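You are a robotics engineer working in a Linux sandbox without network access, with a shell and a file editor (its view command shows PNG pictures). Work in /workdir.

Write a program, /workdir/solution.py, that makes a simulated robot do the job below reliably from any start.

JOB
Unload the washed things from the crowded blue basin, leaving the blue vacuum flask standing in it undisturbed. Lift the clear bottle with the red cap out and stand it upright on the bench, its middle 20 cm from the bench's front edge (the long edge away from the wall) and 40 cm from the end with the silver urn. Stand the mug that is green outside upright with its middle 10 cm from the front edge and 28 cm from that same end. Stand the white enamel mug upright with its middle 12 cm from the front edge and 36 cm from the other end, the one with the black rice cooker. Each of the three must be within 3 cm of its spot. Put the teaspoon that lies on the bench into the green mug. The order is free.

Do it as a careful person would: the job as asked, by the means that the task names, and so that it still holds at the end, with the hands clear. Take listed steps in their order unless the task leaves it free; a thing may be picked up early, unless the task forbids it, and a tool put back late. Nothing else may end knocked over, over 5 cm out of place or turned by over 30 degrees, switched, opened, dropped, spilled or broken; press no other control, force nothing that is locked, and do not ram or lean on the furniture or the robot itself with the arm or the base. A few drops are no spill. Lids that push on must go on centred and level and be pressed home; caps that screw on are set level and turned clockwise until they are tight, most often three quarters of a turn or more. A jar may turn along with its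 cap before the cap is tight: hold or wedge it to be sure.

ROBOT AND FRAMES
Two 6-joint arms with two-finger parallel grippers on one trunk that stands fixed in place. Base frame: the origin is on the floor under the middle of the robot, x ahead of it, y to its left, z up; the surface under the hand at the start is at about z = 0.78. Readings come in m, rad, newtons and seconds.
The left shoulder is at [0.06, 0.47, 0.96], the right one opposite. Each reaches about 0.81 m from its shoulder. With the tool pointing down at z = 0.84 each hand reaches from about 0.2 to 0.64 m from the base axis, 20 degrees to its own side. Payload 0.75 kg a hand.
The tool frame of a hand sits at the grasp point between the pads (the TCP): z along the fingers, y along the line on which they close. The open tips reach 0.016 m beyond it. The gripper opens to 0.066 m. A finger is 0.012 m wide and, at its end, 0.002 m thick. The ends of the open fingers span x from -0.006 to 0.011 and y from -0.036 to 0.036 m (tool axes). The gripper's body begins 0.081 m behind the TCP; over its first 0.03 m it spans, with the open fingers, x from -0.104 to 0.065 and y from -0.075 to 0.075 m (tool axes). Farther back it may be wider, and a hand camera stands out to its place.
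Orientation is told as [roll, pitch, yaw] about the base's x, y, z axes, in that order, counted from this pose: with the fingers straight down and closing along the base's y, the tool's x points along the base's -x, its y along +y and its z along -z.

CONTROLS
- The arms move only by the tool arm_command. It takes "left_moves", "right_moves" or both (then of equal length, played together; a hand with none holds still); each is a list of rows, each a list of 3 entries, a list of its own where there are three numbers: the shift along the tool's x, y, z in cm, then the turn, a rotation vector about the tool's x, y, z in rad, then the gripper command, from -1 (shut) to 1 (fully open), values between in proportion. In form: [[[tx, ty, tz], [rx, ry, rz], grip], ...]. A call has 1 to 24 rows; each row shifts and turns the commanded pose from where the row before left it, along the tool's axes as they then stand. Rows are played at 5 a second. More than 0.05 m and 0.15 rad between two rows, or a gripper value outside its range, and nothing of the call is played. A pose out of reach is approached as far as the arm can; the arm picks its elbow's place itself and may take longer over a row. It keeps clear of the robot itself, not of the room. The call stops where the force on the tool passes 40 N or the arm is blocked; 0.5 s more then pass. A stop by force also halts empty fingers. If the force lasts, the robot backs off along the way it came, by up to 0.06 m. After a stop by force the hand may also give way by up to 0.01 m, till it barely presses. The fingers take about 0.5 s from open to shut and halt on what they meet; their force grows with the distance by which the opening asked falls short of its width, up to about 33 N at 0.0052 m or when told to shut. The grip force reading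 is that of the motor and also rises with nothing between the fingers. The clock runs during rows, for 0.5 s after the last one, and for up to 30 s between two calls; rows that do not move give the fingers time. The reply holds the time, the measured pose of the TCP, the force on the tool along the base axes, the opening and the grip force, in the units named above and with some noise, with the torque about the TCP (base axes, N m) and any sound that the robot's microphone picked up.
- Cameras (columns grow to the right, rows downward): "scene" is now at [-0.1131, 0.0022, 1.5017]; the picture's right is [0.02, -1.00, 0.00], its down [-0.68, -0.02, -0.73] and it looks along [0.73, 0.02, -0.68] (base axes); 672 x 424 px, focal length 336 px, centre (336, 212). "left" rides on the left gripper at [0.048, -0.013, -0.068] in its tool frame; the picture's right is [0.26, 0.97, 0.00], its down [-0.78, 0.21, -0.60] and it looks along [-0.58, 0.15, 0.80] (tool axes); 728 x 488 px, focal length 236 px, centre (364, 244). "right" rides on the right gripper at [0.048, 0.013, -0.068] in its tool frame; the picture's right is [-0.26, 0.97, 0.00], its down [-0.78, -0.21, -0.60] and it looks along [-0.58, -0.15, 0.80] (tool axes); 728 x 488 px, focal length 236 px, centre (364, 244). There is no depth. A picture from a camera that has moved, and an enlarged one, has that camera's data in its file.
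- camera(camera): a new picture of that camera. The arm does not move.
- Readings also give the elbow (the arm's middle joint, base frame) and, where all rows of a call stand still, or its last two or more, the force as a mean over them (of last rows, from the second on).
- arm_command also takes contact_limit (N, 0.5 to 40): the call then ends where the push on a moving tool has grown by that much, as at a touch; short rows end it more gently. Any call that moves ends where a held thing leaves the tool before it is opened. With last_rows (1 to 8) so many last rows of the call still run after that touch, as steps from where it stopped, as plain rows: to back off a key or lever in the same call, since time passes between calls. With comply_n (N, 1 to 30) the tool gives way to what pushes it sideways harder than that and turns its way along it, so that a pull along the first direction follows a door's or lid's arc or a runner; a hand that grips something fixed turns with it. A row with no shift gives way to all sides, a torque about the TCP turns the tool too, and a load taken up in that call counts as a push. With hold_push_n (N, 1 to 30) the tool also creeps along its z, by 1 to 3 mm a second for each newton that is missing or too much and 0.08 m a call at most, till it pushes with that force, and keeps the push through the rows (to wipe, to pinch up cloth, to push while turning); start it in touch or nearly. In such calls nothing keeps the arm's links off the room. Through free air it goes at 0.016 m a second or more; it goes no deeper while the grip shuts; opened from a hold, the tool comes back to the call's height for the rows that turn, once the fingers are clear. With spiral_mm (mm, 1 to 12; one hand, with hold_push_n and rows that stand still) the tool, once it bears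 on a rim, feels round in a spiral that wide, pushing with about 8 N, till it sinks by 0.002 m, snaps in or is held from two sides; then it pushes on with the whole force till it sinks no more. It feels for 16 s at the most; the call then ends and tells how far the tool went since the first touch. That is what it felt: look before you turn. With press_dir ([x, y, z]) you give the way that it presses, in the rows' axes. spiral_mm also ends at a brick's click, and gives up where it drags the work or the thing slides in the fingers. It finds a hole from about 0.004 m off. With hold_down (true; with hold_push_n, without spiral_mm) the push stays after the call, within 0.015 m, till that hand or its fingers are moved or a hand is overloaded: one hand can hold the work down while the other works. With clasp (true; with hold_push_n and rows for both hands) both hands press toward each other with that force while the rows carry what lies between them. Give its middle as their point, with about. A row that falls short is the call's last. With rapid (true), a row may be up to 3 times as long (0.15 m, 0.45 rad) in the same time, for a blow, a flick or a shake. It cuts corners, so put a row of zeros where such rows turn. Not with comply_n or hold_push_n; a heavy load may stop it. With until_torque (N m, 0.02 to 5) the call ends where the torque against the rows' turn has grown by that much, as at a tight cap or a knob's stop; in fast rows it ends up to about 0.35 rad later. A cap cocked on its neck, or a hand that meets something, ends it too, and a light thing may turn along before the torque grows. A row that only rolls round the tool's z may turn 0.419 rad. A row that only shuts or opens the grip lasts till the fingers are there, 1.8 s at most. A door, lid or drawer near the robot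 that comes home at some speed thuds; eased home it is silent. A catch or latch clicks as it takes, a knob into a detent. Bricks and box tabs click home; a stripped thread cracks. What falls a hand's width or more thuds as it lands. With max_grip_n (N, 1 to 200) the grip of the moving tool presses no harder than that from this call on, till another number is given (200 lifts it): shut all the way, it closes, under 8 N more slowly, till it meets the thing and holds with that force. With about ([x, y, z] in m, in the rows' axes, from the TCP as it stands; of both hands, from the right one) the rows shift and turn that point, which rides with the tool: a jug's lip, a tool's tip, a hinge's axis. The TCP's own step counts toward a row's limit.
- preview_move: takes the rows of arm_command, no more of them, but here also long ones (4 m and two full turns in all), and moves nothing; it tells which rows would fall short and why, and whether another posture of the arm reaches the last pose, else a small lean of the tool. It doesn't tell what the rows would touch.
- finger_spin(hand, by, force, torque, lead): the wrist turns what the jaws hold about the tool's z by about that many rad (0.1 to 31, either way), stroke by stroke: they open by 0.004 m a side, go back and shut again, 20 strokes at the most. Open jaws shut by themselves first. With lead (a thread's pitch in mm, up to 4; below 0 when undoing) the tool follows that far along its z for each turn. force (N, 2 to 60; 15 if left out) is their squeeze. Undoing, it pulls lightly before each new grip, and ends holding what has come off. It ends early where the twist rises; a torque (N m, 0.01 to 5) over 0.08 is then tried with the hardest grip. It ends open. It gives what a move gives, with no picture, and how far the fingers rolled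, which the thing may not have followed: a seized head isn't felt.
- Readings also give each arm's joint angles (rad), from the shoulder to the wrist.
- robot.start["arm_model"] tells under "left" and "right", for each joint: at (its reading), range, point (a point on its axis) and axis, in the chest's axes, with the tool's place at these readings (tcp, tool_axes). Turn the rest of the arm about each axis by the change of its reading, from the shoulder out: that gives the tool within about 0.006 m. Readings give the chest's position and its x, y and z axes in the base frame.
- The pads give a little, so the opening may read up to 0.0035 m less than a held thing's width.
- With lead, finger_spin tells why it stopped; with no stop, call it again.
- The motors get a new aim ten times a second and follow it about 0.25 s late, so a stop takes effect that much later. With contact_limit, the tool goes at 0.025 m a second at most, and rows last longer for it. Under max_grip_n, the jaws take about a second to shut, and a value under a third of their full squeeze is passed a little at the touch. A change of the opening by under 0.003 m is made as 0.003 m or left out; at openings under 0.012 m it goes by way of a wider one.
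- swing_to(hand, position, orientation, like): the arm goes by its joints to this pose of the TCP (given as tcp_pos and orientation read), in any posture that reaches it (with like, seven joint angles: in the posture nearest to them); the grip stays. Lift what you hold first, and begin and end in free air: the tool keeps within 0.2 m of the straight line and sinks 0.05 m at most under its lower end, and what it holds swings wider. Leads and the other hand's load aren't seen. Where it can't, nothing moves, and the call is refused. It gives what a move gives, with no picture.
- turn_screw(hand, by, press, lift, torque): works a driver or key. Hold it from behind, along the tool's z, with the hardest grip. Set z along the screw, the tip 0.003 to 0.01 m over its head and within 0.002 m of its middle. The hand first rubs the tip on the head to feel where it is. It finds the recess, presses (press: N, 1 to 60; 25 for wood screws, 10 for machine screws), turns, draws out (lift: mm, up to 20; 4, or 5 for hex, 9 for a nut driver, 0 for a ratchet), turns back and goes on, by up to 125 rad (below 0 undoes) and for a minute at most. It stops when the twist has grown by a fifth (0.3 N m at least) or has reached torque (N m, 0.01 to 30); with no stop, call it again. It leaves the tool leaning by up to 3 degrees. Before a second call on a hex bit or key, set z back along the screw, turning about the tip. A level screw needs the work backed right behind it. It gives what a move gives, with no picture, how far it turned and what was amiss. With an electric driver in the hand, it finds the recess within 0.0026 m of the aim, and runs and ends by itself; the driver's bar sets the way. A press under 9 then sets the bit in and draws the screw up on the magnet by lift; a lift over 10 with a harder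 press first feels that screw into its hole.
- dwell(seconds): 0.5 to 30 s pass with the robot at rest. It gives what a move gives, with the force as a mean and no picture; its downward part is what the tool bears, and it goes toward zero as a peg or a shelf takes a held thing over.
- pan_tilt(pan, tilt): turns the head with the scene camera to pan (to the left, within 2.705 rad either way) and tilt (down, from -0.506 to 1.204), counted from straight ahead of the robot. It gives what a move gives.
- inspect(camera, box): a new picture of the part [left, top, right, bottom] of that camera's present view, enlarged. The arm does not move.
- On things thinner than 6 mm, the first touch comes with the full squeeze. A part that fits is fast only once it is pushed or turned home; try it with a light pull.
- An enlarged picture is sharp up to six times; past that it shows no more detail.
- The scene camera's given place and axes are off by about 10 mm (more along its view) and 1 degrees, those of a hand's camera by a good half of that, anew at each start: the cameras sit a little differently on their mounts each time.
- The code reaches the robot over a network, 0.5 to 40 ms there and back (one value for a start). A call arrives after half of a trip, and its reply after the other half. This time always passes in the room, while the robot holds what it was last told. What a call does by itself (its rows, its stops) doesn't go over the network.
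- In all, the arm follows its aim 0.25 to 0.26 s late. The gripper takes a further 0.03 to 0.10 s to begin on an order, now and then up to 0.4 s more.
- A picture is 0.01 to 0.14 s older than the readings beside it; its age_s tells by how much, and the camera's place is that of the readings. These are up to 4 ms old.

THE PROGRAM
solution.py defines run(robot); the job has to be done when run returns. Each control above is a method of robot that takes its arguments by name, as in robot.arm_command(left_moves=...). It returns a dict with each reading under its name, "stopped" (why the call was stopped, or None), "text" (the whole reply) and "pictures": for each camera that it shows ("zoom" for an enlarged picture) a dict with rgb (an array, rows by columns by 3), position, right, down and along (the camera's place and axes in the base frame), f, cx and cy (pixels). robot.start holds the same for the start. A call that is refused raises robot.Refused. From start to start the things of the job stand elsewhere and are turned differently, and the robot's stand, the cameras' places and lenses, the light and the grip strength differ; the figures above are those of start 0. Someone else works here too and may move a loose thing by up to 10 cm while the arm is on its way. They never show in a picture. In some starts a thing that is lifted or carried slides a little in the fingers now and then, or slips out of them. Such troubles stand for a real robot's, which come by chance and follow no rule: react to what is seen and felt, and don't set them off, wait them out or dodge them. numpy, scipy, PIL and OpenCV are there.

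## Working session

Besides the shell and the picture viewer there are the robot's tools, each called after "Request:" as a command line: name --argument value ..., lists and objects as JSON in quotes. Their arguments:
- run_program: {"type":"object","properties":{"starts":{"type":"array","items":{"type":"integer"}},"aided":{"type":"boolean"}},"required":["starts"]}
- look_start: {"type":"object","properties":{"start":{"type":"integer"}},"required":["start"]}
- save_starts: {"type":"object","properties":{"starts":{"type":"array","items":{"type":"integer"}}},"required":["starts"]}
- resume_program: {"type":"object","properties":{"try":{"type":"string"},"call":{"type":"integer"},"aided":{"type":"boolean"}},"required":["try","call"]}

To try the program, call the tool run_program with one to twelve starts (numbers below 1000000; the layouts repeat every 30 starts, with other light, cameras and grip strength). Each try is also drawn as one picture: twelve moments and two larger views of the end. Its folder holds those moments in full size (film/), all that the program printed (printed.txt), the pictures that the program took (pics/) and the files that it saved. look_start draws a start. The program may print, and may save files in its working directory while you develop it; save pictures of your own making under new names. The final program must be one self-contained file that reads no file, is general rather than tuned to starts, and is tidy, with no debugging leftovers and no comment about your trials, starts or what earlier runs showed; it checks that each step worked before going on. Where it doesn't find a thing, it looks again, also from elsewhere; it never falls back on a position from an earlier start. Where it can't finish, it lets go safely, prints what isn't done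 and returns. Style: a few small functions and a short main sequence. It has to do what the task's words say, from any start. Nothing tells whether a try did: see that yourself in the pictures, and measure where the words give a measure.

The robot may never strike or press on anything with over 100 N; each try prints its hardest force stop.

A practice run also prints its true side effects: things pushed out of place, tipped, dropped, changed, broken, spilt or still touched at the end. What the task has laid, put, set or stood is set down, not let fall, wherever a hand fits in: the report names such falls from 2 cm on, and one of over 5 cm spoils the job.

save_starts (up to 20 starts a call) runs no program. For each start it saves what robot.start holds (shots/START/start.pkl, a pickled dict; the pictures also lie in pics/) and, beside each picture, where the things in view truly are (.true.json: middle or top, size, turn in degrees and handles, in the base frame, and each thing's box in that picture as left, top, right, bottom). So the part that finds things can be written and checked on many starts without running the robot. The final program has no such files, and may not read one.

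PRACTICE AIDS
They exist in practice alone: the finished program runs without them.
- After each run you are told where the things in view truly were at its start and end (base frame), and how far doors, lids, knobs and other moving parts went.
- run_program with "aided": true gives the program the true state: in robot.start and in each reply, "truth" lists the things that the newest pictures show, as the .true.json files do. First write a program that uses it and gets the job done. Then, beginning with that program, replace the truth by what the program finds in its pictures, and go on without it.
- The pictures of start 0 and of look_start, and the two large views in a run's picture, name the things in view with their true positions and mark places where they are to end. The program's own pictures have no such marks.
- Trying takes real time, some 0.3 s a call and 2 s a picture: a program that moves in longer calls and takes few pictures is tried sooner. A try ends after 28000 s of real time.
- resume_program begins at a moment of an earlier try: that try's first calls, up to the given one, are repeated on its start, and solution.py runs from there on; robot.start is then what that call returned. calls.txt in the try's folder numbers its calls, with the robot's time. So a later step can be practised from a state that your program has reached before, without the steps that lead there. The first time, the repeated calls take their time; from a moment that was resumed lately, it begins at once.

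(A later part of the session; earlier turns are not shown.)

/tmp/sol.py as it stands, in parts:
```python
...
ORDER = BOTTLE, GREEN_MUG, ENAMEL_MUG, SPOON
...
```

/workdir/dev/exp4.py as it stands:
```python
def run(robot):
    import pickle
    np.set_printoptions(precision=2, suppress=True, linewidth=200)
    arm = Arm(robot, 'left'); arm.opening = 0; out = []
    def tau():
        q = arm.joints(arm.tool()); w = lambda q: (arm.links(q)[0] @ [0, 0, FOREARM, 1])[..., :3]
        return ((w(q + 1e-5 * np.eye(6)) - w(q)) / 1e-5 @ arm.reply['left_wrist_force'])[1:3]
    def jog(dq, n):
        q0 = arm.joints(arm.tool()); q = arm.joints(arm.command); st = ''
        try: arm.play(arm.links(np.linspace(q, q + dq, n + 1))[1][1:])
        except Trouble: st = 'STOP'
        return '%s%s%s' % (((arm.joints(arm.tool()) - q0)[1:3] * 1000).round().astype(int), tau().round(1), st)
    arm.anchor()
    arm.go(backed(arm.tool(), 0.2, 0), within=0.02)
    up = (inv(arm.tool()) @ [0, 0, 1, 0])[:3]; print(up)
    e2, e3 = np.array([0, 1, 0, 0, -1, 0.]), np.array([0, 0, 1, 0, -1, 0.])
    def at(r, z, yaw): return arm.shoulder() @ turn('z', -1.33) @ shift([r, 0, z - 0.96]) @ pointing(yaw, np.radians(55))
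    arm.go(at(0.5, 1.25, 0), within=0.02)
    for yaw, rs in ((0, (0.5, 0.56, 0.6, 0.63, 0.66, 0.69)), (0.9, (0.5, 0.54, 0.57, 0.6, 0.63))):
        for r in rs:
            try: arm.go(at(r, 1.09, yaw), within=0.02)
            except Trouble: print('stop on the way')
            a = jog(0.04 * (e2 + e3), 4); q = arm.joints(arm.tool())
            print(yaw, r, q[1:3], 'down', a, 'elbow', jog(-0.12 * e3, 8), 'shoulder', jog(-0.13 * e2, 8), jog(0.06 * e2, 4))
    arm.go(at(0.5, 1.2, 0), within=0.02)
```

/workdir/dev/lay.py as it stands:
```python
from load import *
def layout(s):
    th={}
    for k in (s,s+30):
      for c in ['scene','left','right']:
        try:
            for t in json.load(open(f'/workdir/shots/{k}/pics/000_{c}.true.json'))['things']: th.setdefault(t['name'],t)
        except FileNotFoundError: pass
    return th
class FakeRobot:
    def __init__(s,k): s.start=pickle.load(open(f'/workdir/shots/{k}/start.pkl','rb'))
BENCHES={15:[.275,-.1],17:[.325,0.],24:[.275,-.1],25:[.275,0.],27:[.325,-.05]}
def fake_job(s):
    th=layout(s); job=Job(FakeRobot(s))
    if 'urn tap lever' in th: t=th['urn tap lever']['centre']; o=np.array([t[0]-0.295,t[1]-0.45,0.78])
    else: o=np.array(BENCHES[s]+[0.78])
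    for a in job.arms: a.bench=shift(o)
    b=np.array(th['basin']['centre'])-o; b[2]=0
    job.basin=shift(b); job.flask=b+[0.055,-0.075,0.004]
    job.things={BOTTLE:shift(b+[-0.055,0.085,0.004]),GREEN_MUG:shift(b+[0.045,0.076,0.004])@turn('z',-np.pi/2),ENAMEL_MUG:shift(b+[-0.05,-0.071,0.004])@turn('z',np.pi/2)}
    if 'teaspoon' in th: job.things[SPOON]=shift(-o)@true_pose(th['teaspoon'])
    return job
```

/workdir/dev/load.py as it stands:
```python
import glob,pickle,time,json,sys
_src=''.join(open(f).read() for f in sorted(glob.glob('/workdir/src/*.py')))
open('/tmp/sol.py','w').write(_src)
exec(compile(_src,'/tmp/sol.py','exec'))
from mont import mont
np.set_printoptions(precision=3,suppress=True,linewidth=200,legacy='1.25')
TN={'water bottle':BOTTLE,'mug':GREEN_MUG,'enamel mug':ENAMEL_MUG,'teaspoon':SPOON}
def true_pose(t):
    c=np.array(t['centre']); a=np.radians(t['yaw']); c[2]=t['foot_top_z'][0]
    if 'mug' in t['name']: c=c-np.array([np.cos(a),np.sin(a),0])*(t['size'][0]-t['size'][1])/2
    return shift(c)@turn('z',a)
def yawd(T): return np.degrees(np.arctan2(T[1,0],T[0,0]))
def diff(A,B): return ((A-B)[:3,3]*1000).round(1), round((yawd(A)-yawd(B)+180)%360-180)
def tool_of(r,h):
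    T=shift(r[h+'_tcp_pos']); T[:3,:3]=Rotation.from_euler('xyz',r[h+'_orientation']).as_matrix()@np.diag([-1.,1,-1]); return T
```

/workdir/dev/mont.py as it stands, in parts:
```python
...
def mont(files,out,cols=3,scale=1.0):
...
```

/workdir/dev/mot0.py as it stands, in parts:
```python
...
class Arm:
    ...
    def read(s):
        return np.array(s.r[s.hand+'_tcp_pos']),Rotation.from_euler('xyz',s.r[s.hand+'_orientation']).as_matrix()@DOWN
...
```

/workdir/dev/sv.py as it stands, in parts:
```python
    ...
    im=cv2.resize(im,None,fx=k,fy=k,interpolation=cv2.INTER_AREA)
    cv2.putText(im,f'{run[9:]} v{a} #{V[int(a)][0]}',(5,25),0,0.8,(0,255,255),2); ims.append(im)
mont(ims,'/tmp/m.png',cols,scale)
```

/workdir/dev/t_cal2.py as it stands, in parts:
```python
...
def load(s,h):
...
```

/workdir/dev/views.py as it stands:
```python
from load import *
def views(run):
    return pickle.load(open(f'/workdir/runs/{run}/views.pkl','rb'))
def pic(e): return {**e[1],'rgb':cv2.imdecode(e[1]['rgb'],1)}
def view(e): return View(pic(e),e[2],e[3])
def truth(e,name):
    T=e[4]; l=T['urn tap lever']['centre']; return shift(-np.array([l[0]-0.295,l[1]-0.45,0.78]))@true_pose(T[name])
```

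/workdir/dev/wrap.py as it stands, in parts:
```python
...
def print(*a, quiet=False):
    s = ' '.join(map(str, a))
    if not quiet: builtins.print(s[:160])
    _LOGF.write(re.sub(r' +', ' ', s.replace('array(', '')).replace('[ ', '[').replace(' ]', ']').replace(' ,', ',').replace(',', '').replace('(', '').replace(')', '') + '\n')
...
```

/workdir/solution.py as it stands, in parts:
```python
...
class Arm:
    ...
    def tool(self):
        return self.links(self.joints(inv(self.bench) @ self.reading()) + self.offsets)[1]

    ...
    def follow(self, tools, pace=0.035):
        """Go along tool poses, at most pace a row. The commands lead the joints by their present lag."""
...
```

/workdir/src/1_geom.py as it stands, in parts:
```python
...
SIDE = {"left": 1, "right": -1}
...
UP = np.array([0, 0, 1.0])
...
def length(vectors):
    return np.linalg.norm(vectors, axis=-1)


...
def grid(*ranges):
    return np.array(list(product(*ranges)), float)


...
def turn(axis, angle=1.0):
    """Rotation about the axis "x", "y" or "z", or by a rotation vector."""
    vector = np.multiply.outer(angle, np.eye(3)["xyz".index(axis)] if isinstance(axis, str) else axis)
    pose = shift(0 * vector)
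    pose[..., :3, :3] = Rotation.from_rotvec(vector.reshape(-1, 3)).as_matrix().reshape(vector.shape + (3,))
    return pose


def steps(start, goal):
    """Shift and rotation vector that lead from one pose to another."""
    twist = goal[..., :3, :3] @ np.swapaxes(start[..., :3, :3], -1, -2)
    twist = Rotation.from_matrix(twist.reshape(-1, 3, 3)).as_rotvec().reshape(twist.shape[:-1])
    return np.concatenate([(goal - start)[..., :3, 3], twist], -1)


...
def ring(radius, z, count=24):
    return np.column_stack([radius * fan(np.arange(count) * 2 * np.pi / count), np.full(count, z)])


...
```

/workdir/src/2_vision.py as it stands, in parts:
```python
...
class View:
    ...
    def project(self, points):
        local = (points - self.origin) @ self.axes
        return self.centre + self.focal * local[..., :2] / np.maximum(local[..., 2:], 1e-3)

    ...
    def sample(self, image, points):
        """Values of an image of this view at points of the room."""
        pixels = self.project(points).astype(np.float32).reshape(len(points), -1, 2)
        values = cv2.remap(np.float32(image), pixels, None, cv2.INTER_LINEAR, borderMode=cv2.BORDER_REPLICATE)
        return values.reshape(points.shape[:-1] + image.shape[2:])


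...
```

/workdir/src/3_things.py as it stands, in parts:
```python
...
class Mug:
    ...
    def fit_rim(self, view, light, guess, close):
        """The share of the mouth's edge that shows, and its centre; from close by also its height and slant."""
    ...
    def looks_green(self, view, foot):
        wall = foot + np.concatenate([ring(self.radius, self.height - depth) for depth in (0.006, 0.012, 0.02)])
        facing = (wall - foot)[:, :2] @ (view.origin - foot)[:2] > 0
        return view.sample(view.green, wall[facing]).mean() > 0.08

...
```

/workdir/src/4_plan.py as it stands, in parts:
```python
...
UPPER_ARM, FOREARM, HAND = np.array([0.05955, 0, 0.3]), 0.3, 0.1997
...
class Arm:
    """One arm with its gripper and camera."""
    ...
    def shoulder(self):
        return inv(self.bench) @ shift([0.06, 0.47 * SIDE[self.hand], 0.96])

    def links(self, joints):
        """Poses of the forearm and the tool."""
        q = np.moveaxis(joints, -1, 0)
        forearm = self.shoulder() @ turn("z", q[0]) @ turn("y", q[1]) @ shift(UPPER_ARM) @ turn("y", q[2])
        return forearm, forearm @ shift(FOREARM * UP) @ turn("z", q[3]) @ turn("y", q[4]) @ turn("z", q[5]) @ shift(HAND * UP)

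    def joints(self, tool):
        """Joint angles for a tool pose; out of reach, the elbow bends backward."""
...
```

```bash
cd /workdir
cd dev && cat > t_fric2.py <<'EOF'
from lay import *
def mom(arm,q,m=0):
    f,t=arm.links(q); S=inv(arm.shoulder()@turn('z',q[...,0])); r=lambda T,p:(S@T@np.array(p+[1.]))[...,0]
    return .792*(.0207*np.cos(q[...,1])+.2265*np.sin(q[...,1]))+.736*r(f,[0,0,.1875])+.707*r(t,[0,0,-.078])+m*r(t,[0,0,0])
if __name__=='__main__':
  for s in (5,7,3):
    out,bench,cap,T=pickle.load(open(f'/workdir/runs/010_start{s}/cal.pkl','rb'))
    for h in SIDE:
        arm=Arm(FakeRobot(0),h); D=[]
        for o in out:
            if o['hand']!=h: continue
            r=o['reply']; q=arm.joints(tool_of(r,h)); w=lambda q:(arm.links(q)[0]@[0,0,FOREARM,1])[...,:3]
            J=steps(arm.links(q)[1],arm.links(q+1e-5*np.eye(6))[1])/1e-5
            D.append((mom(arm,q),((w(q+1e-5*np.eye(6))-w(q))/1e-5@r[h+'_wrist_force'])[1]))
        print(s,h,' '.join('%.2f:%.1f'%d for d in sorted(D)))
  for s in range(30):
    job=fake_job(s); print(s,[[round(length((job.things[t]-a.shoulder())[:2,3]),2) for a in job.arms] for t in ORDER[:3]],end='\n' if s%2 else '   ')
EOF
python t_fric2.py; for s in 0 5 9; do grep -E "MOVE|grip 0 " ../runs/011_start$s/log.txt | cut -c1-40 | tr '\n' ';'; echo; done; grep "force on" ../runs/011_start5/log.txt | head -1 | sed 's/the force on the tool passed.*measured one//'
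```

```text
5 left -0.09:1.6 -0.00:1.3 0.03:1.7 0.08:1.6 0.10:2.4 0.12:1.9 0.17:2.3 0.23:2.6 0.27:3.1 0.27:-1.6 0.29:-1.7 0.30:-1.7 0.31:-1.2 0.31:-1.0 0.37:-1.2 0.37:-1.4 0.38:-1.5 0.44:-1.6 0.51:3.1 0.52:-1.6 0.52:-1.8 0.53:3.5 0.54:-2.2 0.55:-2.1 0.58:-1.8 0.60:-2.5
5 right 0.16:1.4 0.19:-0.6 0.27:-0.7 0.31:2.8 0.39:-1.7 0.40:-1.3 0.42:-0.7 0.46:-1.2 0.46:2.2 0.49:2.5 0.51:-0.9 0.52:-1.6 0.53:-1.5 0.59:-1.9
7 left -0.09:1.1 -0.00:2.0 0.04:-0.7 0.07:2.0 0.09:1.7 0.13:-1.8 0.18:-0.7 0.27:2.1 0.28:-1.1 0.28:2.7 0.29:2.4 0.32:-1.2 0.33:-1.0 0.38:-1.1 0.38:-1.2 0.42:3.1 0.45:-1.3 0.52:3.9 0.53:-1.6 0.54:2.9 0.54:3.0 0.54:-1.7 0.55:-1.5 0.57:-1.6 0.68:-2.6 0.69:-0.4
7 right 0.17:2.1 0.19:2.4 0.28:-1.3 0.32:2.5 0.34:-1.1 0.39:3.1 0.41:-1.7 0.42:-1.0 0.46:-1.5 0.46:-1.3 0.47:3.0 0.51:-1.6 0.53:-1.7 0.55:-1.4
3 left 0.04:2.1 0.07:2.2 0.12:2.6 0.14:1.7 0.17:-0.9 0.21:-1.3 0.38:3.7 0.40:3.1 0.40:-1.3 0.40:-1.2 0.48:-2.3 0.49:-2.1 0.51:3.1 0.51:-1.6 0.55:3.6 0.56:-1.8 0.57:-2.3 0.62:-2.6 0.63:-2.4 0.63:-1.9 0.64:-2.5 0.65:3.5 0.66:-2.1 0.70:-2.6 0.77:-2.7 0.78:-2.7
3 right 0.29:2.2 0.30:2.5 0.40:-1.0 0.43:2.9 0.44:-1.0 0.49:2.9 0.50:2.7 0.51:-1.5 0.52:3.3 0.56:-2.3 0.59:-2.1 0.62:-1.4 0.63:-2.5 0.64:-2.1
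0 [[0.51, 0.61], [0.58, 0.66], [0.64, 0.49]]   1 [[0.52, 0.58], [0.58, 0.62], [0.66, 0.45]]
2 [[0.61, 0.59], [0.69, 0.65], [0.75, 0.49]]   3 [[0.62, 0.62], [0.7, 0.68], [0.75, 0.51]]
4 [[0.5, 0.64], [0.58, 0.69], [0.63, 0.52]]   5 [[0.54, 0.64], [0.62, 0.69], [0.67, 0.52]]
6 [[0.58, 0.6], [0.65, 0.65], [0.71, 0.48]]   7 [[0.58, 0.6], [0.65, 0.65], [0.71, 0.48]]
8 [[0.57, 0.67], [0.65, 0.73], [0.7, 0.56]]   9 [[0.54, 0.7], [0.63, 0.76], [0.66, 0.59]]
10 [[0.59, 0.66], [0.66, 0.72], [0.71, 0.55]]   11 [[0.59, 0.57], [0.66, 0.62], [0.73, 0.45]]
12 [[0.55, 0.61], [0.62, 0.66], [0.68, 0.49]]   13 [[0.58, 0.6], [0.65, 0.66], [0.71, 0.48]]
14 [[0.55, 0.61], [0.62, 0.66], [0.68, 0.49]]   15 [[0.63, 0.55], [0.7, 0.61], [0.77, 0.44]]
16 [[0.62, 0.62], [0.69, 0.69], [0.74, 0.52]]   17 [[0.58, 0.67], [0.66, 0.73], [0.7, 0.55]]
18 [[0.55, 0.63], [0.62, 0.69], [0.68, 0.51]]   19 [[0.54, 0.64], [0.62, 0.69], [0.67, 0.52]]
20 [[0.59, 0.59], [0.66, 0.65], [0.72, 0.48]]   21 [[0.59, 0.59], [0.66, 0.65], [0.72, 0.48]]
22 [[0.51, 0.68], [0.59, 0.73], [0.63, 0.56]]   23 [[0.58, 0.67], [0.66, 0.72], [0.7, 0.55]]
24 [[0.59, 0.58], [0.67, 0.64], [0.73, 0.47]]   25 [[0.5, 0.64], [0.58, 0.69], [0.63, 0.52]]
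26 [[0.55, 0.53], [0.62, 0.58], [0.7, 0.41]]   27 [[0.62, 0.62], [0.7, 0.68], [0.75, 0.51]]
28 [[0.54, 0.64], [0.62, 0.69], [0.67, 0.52]]   29 [[0.48, 0.62], [0.55, 0.67], [0.61, 0.49]]
#80 MOVE bottle left cost 0.004 grip [-0;#90 grip 0 0.0309 [2.4 -5.1 -0.5];#112 MOVE green mug left cost 0.019 grip;#123 grip 0 0.0048 [-5.6 5.3 4.0];#143 MOVE enamel mug right cost 0.026 gr;#154 grip 0 0.0047 [-9.0 -12.9 4.8];#174 MOVE teaspoon left cost 0.027 grip ;#189 grip 0 0.008 [1.4 -2.0 -2.2];
#86 MOVE teaspoon left cost 0.048 grip [;#102 grip 0 0.0062 [8.4 -8.8 -0.4];#120 MOVE bottle left cost 0.018 grip [-;#131 grip 0 0.0309 [10.7 -27.4 1.0];#153 MOVE green mug left cost 0.011 grip;#171 MOVE green mug left cost 0.009 grip;#181 grip 0 0.0036 [-3.7 3.6 4.8];#200 MOVE enamel mug right cost 0.022 gr;#209 grip 0 0.0052 [10.7 12.4 9.1];#228 MOVE teaspoon left cost 0.026 grip ;#244 grip 0 0.0076 [-1.3 -0.7 -0.2];#255 MOVE teaspoon left cost 0.026 grip ;#271 grip 0 0.0076 [-1.5 -0.4 0.4];#284 MOVE teaspoon left cost 0.040 grip ;#294 MOVE teaspoon left cost 0.040 grip ;
#86 MOVE teaspoon left cost 0.047 grip [;#104 grip 0 0.0061 [6.4 -2.7 -2.6];#122 MOVE bottle left cost 0.020 grip [-;#136 grip 0 0.0306 [-9.8 17.9 0.6];#159 MOVE green mug left cost 0.015 grip;#167 grip 0 0.004 [-4.9 5.3 4.6];#187 MOVE enamel mug right cost 0.047 gr;#198 grip 0 0.0052 [-1.8 -0.3 5.9];#217 MOVE teaspoon left cost 0.025 grip ;#234 grip 0 0.007 [11.4 3.3 -0.3];
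 #164 arm_command ['stopped in row 5 left hand: '] [0.869 0.785 0.0 0.579 -0.147 1.431 -2.84] [-0.199 -0.635 0.0 1.901 0.691 0.726 -0.688]
```

```bash
cd /workdir && python - <<'EOF'
s=open('/workdir/dev/exp4.py').read()
s=s[:s.index("    up = (inv")]+'''    e2, e3 = np.array([0, 1, 0, 0, -1, 0.]), np.array([0, 0, 1, 0, -1, 0.])
    def mom(q):
        f,t=arm.links(q); S=inv(arm.shoulder()@turn('z',q[...,0])); r=lambda T,p:(S@T@np.array(p+[1.]))[...,0]
        return np.array([.792*(.0207*np.cos(q[...,1])+.2265*np.sin(q[...,1]))+.736*r(f,[0,0,.1875])+.707*r(t,[0,0,-.078]),r(t,[0,0,0.04]),r(t,[0,0,0.04])-r(f,[0,0,0])])
    for q2 in (0.2, 0.35, 0.45, 0.52, 0.59, 0.66, 0.73, 0.8):
        q = arm.joints(arm.tool())
        arm.follow(arm.links(np.linspace(q, [-1.33, q2, 0.9, 0, 1.3 - q2, q[5]], 40))[1], 0.02)
        a = jog(0.04 * (e2 + e3), 4); b = jog(-0.07 * e3, 8); q = arm.joints(arm.tool()); c = jog(-0.11 * e2, 8)
        print(q[1:3], mom(q), a, b, c)
        if arm.joints(arm.tool())[1] > q[1] - 0.01: break
'''
open('/workdir/dev/exp5.py','w').write(s)
EOF
cat src/*.py dev/exp5.py > solution.py; grep -A3 "#167 grip" runs/011_start9/log.txt | cut -c1-100
```

```text
#167 grip 0 0.004 [-4.9 5.3 4.6]
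#170 go [0.205 0.083 0.122] err [1.1 0.1 0.8 0. -0.1 -0.] op 0.0038
#170 route gap 0.026 strain 0.00 top 0.34 cpu 1.4
#173 go [0.071 0.353 0.129] err [0.9 1.6 -0.4 0.3 -0.1 0.3] op 0.0038
```

Request:
resume_program --try "011_start9" --call 168 --aided true

```text
start 9: the program ran to its end; ended at 391 s after 9 calls; force stops 0; side effects: tea mug is still touched; picture: runs/014_start9/film.png
truly, at the start (base frame, m): water bottle middle [0.465, 0.107, 0.889], turned 180.0 degrees; tea bench top [0.635, 0.0, 0.78], turned -90.0 degrees; mug middle [0.565, 0.079, 0.831], turned -90.0 degrees; enamel mug middle [0.47, -0.033, 0.824], turned 90.0 degrees; teaspoon middle [0.41, 0.262, 0.787], turned -180.0 degrees; vacuum flask middle [0.575, -0.053, 0.91], turned -180.0 degrees; flask cup middle [0.575, -0.053, 1.016], turned 180.0 degrees; basin middle [0.52, 0.022, 0.855], turned -90.0 degrees
truly, at the end (base frame, m): water bottle middle [0.526, 0.249, 0.885], turned -151.0 degrees; tea bench top [0.635, 0.0, 0.78], turned -90.0 degrees; mug middle [0.229, -0.098, 1.255], turned -124.0 degrees; enamel mug middle [0.47, -0.033, 0.824], turned 90.0 degrees; teaspoon middle [0.411, 0.522, 0.787], turned -135.0 degrees; vacuum flask middle [0.575, -0.053, 0.91], turned -180.0 degrees
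truly, parts that move: urn tap lever turns from 0 (shut) to 60 (open) degrees: 0 at the start, 0 to 0 on the way, 0 at the end; urn heat dial turns from 180 (shut) to 0 (open) degrees: 180 at the start, 180 to 180 on the way, 180 at the end
[0.45 0.36] [0.68 0.58 0.4 ] [0 0][5.1 2.5] [-1  2][2.1 0.8] [-4  8][5.  2.3]
```

```bash
cd /workdir && sed -i 's/^        a = jog(0.04 \* (e2 + e3), 4); b/        arm.go(arm.links(np.array([-1.33, q2, 0.9, 0, 1.3 - q2, q[5]]))[1], within=0.005)\n&/' dev/exp5.py && cat src/*.py dev/exp5.py > solution.py; cat runs/014_start9/calls.txt | tail -10 | tr '\n' ';'
```

```text
168 369.8 s arm_command;169 370.6 s swing_to;170 375.7 s arm_command;171 377.0 s arm_command;172 377.9 s arm_command;173 383.2 s arm_command;174 385.6 s arm_command;175 386.9 s arm_command;176 389.0 s arm_command;177 391.1 s arm_command;
```

Request:
resume_program --try "011_start9" --call 171 --aided true

```text
start 9: the program ran to its end; ended at 459 s after 44 calls; force stops 0; side effects: tea mug is still touched; picture: runs/015_start9/film.png
truly, at the start (base frame, m): water bottle middle [0.465, 0.107, 0.889], turned 180.0 degrees; tea bench top [0.635, 0.0, 0.78], turned -90.0 degrees; mug middle [0.565, 0.079, 0.831], turned -90.0 degrees; enamel mug middle [0.47, -0.033, 0.824], turned 90.0 degrees; teaspoon middle [0.41, 0.262, 0.787], turned -180.0 degrees; vacuum flask middle [0.575, -0.053, 0.91], turned -180.0 degrees; flask cup middle [0.575, -0.053, 1.016], turned 180.0 degrees; basin middle [0.52, 0.022, 0.855], turned -90.0 degrees
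truly, at the end (base frame, m): water bottle middle [0.526, 0.249, 0.885], turned -151.0 degrees; tea bench top [0.635, 0.0, 0.78], turned -90.0 degrees; mug middle [0.263, -0.254, 0.955], turned -128.0 degrees; enamel mug middle [0.47, -0.033, 0.824], turned 90.0 degrees; vacuum flask middle [0.575, -0.053, 0.91], turned -180.0 degrees; flask cup middle [0.575, -0.053, 1.016], turned -180.0 degrees; noodle bowl middle [0.455, -0.5, 0.822], turned 180.0 degrees; basin middle [0.52, 0.022, 0.855], turned -90.0 degrees
truly, parts that move: urn tap lever turns from 0 (shut) to 60 (open) degrees: 0 at the start, 0 to 0 on the way, 0 at the end
[0.2  0.88] [0.6  0.58 0.46] [ 0 34][-1.2 -1.2] [  0 -54][-0.4  2.8] [-75  -2][5.2 2.9]
[0.39 0.88] [0.73 0.65 0.48] [37 43][-1.4 -1.2] [  4 -59][-0.9  2.6] [-70  -1][5.8 1.9]
[0.49 0.88] [0.79 0.68 0.49] [40 40][-1.6 -1.2] [  8 -69][-1.2  2.5] [-65  -3][6.5 2.2]
[0.56 0.89] [0.83 0.7  0.49] [39 33][-1.1 -1. ] [  0 -48][-0.9  2.6] [-66   1][6.4 3.2]
[0.63 0.89] [0.86 0.72 0.49] [40 42][-1. -1.] [  6 -55][0.1 2.8] [-63 -12][6.9 2.9]
[0.7  0.89] [0.89 0.73 0.49] [43 35][-1.7 -1.3] [  0 -52][-0.1  2.5] [-61  -5][6.6 3.1]
[0.77 0.89] [0.92 0.74 0.49] [41 36][-1.7 -1. ] [  2 -47][-0.7  2.6] [-60 -13][7.3 2.3]
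[0.84 0.89] [0.94 0.75 0.49] [40 41][-1.8 -1.4] [  4 -63][-0.9  2.8] [-61  -3][6.9 1.5]
```

```bash
cd /workdir
tail -12 runs/011_start9/log.txt | cut -c1-150; grep -B1 -A1 "does not see" runs/011_start5/log.txt | cut -c1-150; grep -B7 "#284 MOVE" runs/011_start5/log.txt | cut -c1-150; tail -8 runs/011_start0/log.txt | cut -c1-150; grep -h CLOSE runs/011_start{0,5,9}/log.txt | cut -c1-130
```

```text
the green mug is not in sight
#289 v99 find bottle 0.76 [0.201 0.254 0.] 0 true [0.201 0.249 0.] -151.0 0
#289 v101 find enamel mug 0.47 [0.118 -0.295 0.] 76 true [0.116 -0.298 0.] 78.0 0
#289 v99 find teaspoon 0.64 [0.186 0.464 0.] -134 true [0.105 0.392 0.002] -109.0 71
#289 v101 find teaspoon 0.49 [0.181 -0.45 0.] 177 true [0.105 0.392 0.002] -109.0 71
the green mug is not in sight
#292 v102 find bottle 0.76 [0.201 0.254 0.] 0 true [0.201 0.249 0.] -151.0 0
#292 v104 find enamel mug 0.44 [0.118 -0.295 0.] 76 true [0.116 -0.298 0.] 78.0 0
#292 v102 find teaspoon 0.64 [0.186 0.464 0.] -134 true [0.105 0.392 0.002] -109.0 71
#292 v104 find teaspoon 0.49 [0.181 -0.45 0.] 177 true [0.105 0.392 0.002] -109.0 71
Not done: green mug teaspoon
#292 END cpu 100 t 504
#161 v45 CLOSE green mug 0.65 [0.187 0.087 0.006] -88 true [0.19 0.091 0.004] -90.0 0
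the left hand does not see the green mug where it was
#161 grip 0.036 0.0358 [17.4 -20.3 4.0]
--
#287 v70 CLOSE teaspoon 0.24 [0.172 0.483 0.] -147 true [0.115 0.398 0.003] -115.0 71
the left hand does not see the teaspoon where it was
#287 grip 0.03 0.0295 [-14.6 2.3 0.9]
--
#297 v74 CLOSE teaspoon 0.26 [0.179 0.475 0.] -150 true [0.115 0.398 0.003] -115.0 71
the left hand does not see the teaspoon where it was
#297 grip 0.03 0.0295 [-14.4 2.1 1.9]
#279 go [0.072 0.324 0.164] err [-0.8 -0.1 0.1 -0.1 -0.2 0.1] op 0.0295
#279 route gap 0.029 strain 0.00 top 0.49 cpu 1.1
#284 v67 find bottle 0.83 [0.205 0.258 0.] 0 true [0.205 0.256 0.] -150.0 0
#284 v69 find enamel mug 0.46 [0.113 -0.285 0.] 12 true [0.111 -0.287 0.] 20.0 0
#284 v67 find teaspoon 0.68 [0.19 0.456 0.] -138 true [0.115 0.398 0.003] -115.0 71
#284 v68 find teaspoon 0.39 [0.149 0.195 0.] -138 true [0.115 0.398 0.003] -115.0 71
#284 v69 find teaspoon 0.53 [0.179 -0.457 0.] 172 true [0.115 0.398 0.003] -115.0 71
#284 MOVE teaspoon left cost 0.040 grip [0.012 0. 0.017] z[0. 0. -1.] y[0. 1. 0.] place [0.085 0.53 0.] -135 cpu 4.1
#196 go [0.064 0.315 0.153] err [-0.5 0.4 -0.1 -0.1 -0. 0.2] op 0.03
#196 route gap 0.030 strain 0.00 top 0.49 cpu 1.2
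#201 v52 find bottle 0.76 [0.201 0.252 0.] 0 true [0.201 0.251 0.] 180.0 0
#201 v52 find green mug 0.82 [0.093 0.372 0.] -28 true [0.092 0.373 0.] -27.0 0
#201 v54 find enamel mug 0.44 [0.119 -0.289 0.] -20 true [0.117 -0.29 0.] -14.0 0
#201 v52 find teaspoon 0.46 [0.367 0.374 0.] -60 true [0.107 0.39 0.003] -125.0 69
#201 v54 find teaspoon 0.48 [0.185 -0.455 0.] 174 true [0.107 0.39 0.003] -125.0 69
#201 END cpu 62 t 435
#85 v33 CLOSE bottle 0.88 [0.139 0.061 0.005] 0 true [0.14 0.062 0.004] 180.0 0
#87 v34 CLOSE bottle 0.9 [0.14 0.062 0.004] 0 true [0.14 0.062 0.004] 180.0 0
#89 v35 CLOSE bottle 0.92 [0.14 0.061 0.004] 0 true [0.14 0.062 0.004] 180.0 0
#118 v39 CLOSE green mug 0.89 [0.239 0.051 0.01] -92 true [0.24 0.053 0.004] -90.0 0
#120 v40 CLOSE green mug 0.83 [0.239 0.051 0.008] -92 true [0.24 0.053 0.004] -90.0 0
#149 v44 CLOSE enamel mug 0.82 [0.144 -0.092 0.008] 88 true [0.145 -0.094 0.004] 90.0 0
#151 v45 CLOSE enamel mug 0.76 [0.144 -0.092 0.007] 88 true [0.145 -0.094 0.004] 90.0 0
#178 v49 CLOSE teaspoon 0.68 [0.035 0.242 0.] -92 true [0.036 0.243 0.] -95.0 0
#180 v50 CLOSE teaspoon 0.65 [0.035 0.242 0.] -93 true [0.036 0.243 0.] -95.0 0
#90 v33 CLOSE teaspoon 0.76 [0.087 0.264 0.] 178 true [0.085 0.264 0.] 180.0 0
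#92 v34 CLOSE teaspoon 0.63 [0.087 0.263 0.] 180 true [0.085 0.264 0.] 180.0 0
#125 v38 CLOSE bottle 0.92 [0.139 0.108 0.005] 0 true [0.14 0.109 0.004] 180.0 0
#128 v39 CLOSE bottle 0.88 [0.138 0.109 0.005] 0 true [0.14 0.109 0.004] 180.0 0
#130 v40 CLOSE bottle 0.91 [0.139 0.109 0.005] 0 true [0.14 0.109 0.004] 180.0 0
#157 v44 CLOSE green mug 0.86 [0.239 0.099 0.009] -88 true [0.24 0.1 0.004] -90.0 0
#161 v45 CLOSE green mug 0.65 [0.187 0.087 0.006] -88 true [0.19 0.091 0.004] -90.0 0
#174 v49 CLOSE green mug 0.94 [0.189 0.09 0.011] -92 true [0.19 0.091 0.004] -90.0 0
#178 v50 CLOSE green mug 0.82 [0.188 0.09 0.01] -92 true [0.19 0.091 0.004] -90.0 0
#204 v54 CLOSE enamel mug 0.85 [0.147 -0.043 0.014] 88 true [0.145 -0.047 0.004] 90.0 0
#207 v55 CLOSE enamel mug 0.82 [0.147 -0.043 0.012] 88 true [0.145 -0.047 0.004] 90.0 0
#232 v59 CLOSE teaspoon 0.67 [0.085 0.528 0.] -135 true [0.089 0.53 0.] -136.0 0
#234 v60 CLOSE teaspoon 0.52 [0.085 0.528 0.] -135 true [0.089 0.53 0.] -136.0 0
#258 v64 CLOSE teaspoon 0.68 [0.098 0.55 0.] -140 true [0.101 0.55 -0.004] -139.0 18
#260 v65 CLOSE teaspoon 0.56 [0.099 0.55 0.] -140 true [0.101 0.55 -0.004] -139.0 18
#287 v70 CLOSE teaspoon 0.24 [0.172 0.483 0.] -147 true [0.115 0.398 0.003] -115.0 71
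#297 v74 CLOSE teaspoon 0.26 [0.179 0.475 0.] -150 true [0.115 0.398 0.003] -115.0 71
#90 v33 CLOSE teaspoon 0.77 [0.085 0.268 0.] 178 true [0.085 0.262 0.] -180.0 0
#93 v34 CLOSE teaspoon 0.66 [0.085 0.268 0.] 178 true [0.085 0.262 0.] -180.0 0
#127 v38 CLOSE bottle 0.88 [0.14 0.112 0.004] 0 true [0.14 0.107 0.004] 180.0 0
#131 v39 CLOSE bottle 0.83 [0.139 0.112 0.004] 0 true [0.14 0.107 0.004] 180.0 0
#134 v40 CLOSE bottle 0.89 [0.14 0.112 0.004] 0 true [0.14 0.107 0.004] 180.0 0
#163 v44 CLOSE green mug 0.97 [0.238 0.101 0.01] -92 true [0.24 0.098 0.004] -90.0 0
#165 v45 CLOSE green mug 0.86 [0.238 0.101 0.008] -92 true [0.24 0.098 0.004] -90.0 0
#193 v49 CLOSE enamel mug 0.79 [0.145 -0.042 0.008] 88 true [0.145 -0.049 0.004] 90.0 0
#196 v50 CLOSE enamel mug 0.74 [0.144 -0.042 0.006] 88 true [0.145 -0.049 0.004] 90.0 0
#221 v54 CLOSE teaspoon 0.63 [0.083 0.521 0.] -135 true [0.086 0.522 0.] -135.0 0
#223 v55 CLOSE teaspoon 0.51 [0.083 0.52 0.] -134 true [0.086 0.522 0.] -135.0 0
```

```bash
cd /workdir/dev && cat > crop.py <<'EOF'
from views import *
ims=[]; name=sys.argv[1].replace('_',' '); cols=int(sys.argv[2])
for a in sys.argv[3:]:
    if 'start' in a: V=views(a); run=a; continue
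    if not a.lstrip('-').isdigit(): name=a.replace('_',' '); continue
    e=V[int(a)]; v=view(e); P=v.project(truth(e,name)[:3,3]+grid((-.08,.08),(-.08,.08),(0,.15))); c=P.mean(0); h=np.ptp(P,axis=0).max()/2
    k=150/h; im=cv2.warpAffine(pic(e)['rgb'][...,::-1],np.array([[k,0,150-k*c[0]],[0,k,150-k*c[1]]]),(300,300),flags=cv2.INTER_CUBIC)
    cv2.putText(im,f'{run[9:]} v{a}',(5,20),0,0.6,(0,255,255),2); ims.append(im)
mont(ims,'/tmp/m.png',cols,1)
EOF
python crop.py mug 4 011_start0 52 011_start5 67 011_start9 102 011_start3 -3 011_start0 51 011_start5 66 011_start9 56 enamel_mug 104 011_start0 54 011_start5 69 011_start3 -1 011_start9 5
```

```text
(no output)
```

View /tmp/m.png

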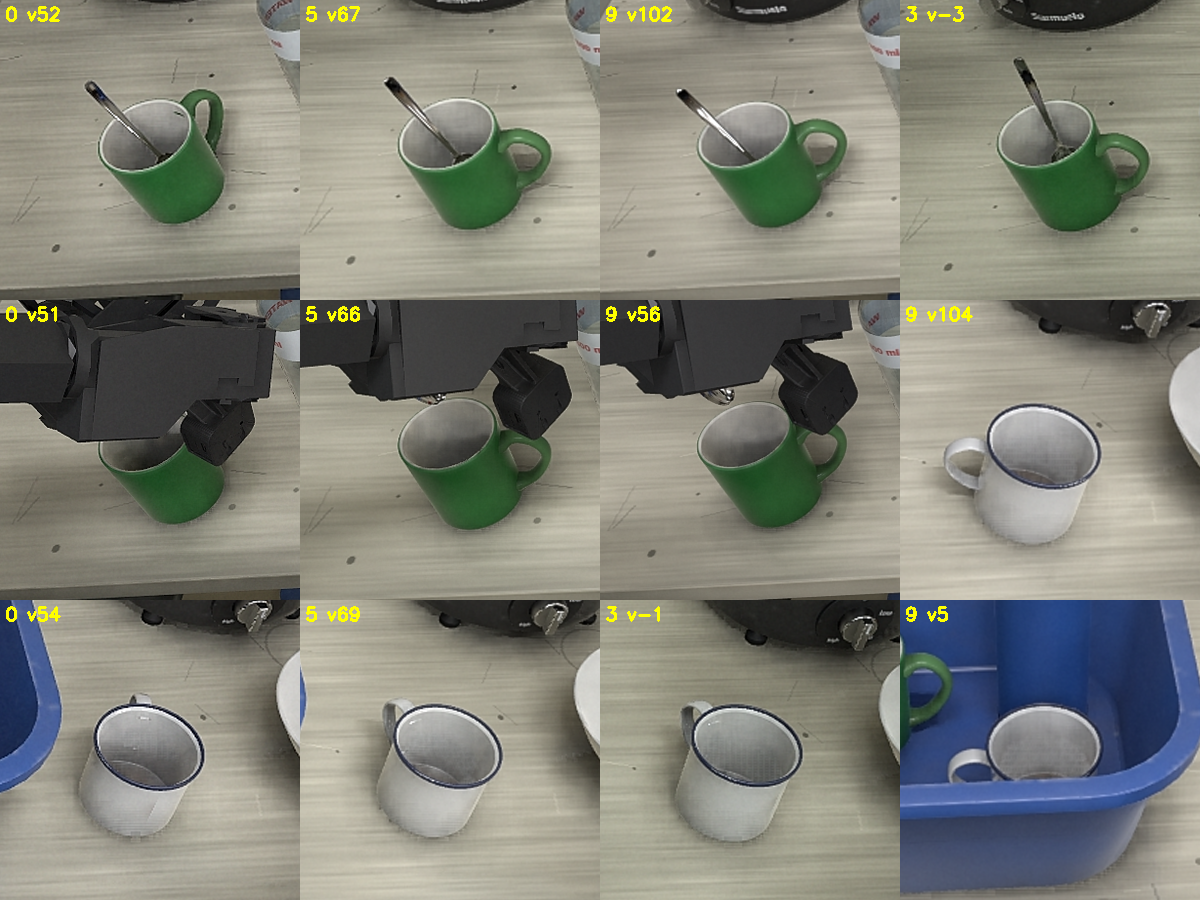

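```bash
cd /workdir/dev && cat > t_rim.py <<'EOF'
from views import *
ims=[]
for run,i,name in (('011_start0',54,'enamel mug'),('011_start9',104,'enamel mug'),('011_start9',5,'enamel mug'),('011_start9',49,'enamel mug'),('011_start9',102,'mug'),('011_start5',67,'mug'),('011_start9',44,'mug')):
    e=views(run)[i]; v=view(e); m=TN[name]; g=truth(e,name)[:3,3]+m.height*UP; light=np.log(v.rgb[...,0])
    sc,rim=m.fit_rim(v,light,g,False); print(run,name,sc,(rim-g)*1000,m.looks_green(v,rim-m.height*UP))
    P=rim+ring(1,0,360)[None]*np.linspace(.05,.03,100)[:,None,None]
    im=cv2.resize(np.uint8(np.clip(v.sample(v.rgb,P),0,255))[...,::-1],(720,100)); im[int((.05-m.mouth)/.0002),::6]=(0,0,255); ims.append(im)
mont(ims,'/tmp/m.png',1,1)
EOF
python t_rim.py
```

```text
011_start0 enamel mug 0.7638888888888888 [-0.627 -0.757  0.014] False
011_start9 enamel mug 0.4444444444444444 [2.467 2.809 0.015] False
011_start9 enamel mug 0.4583333333333333 [1.744 3.524 0.016] False
011_start9 enamel mug 0.7916666666666666 [-0.106  6.655  3.375] False
011_start9 mug 0.6805555555555556 [-0.151  0.577  0.017] True
011_start5 mug 0.6527777777777778 [ 0.332 -0.997  0.019] True
011_start9 mug 0.9722222222222222 [-2.071  3.024  5.026] False
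```

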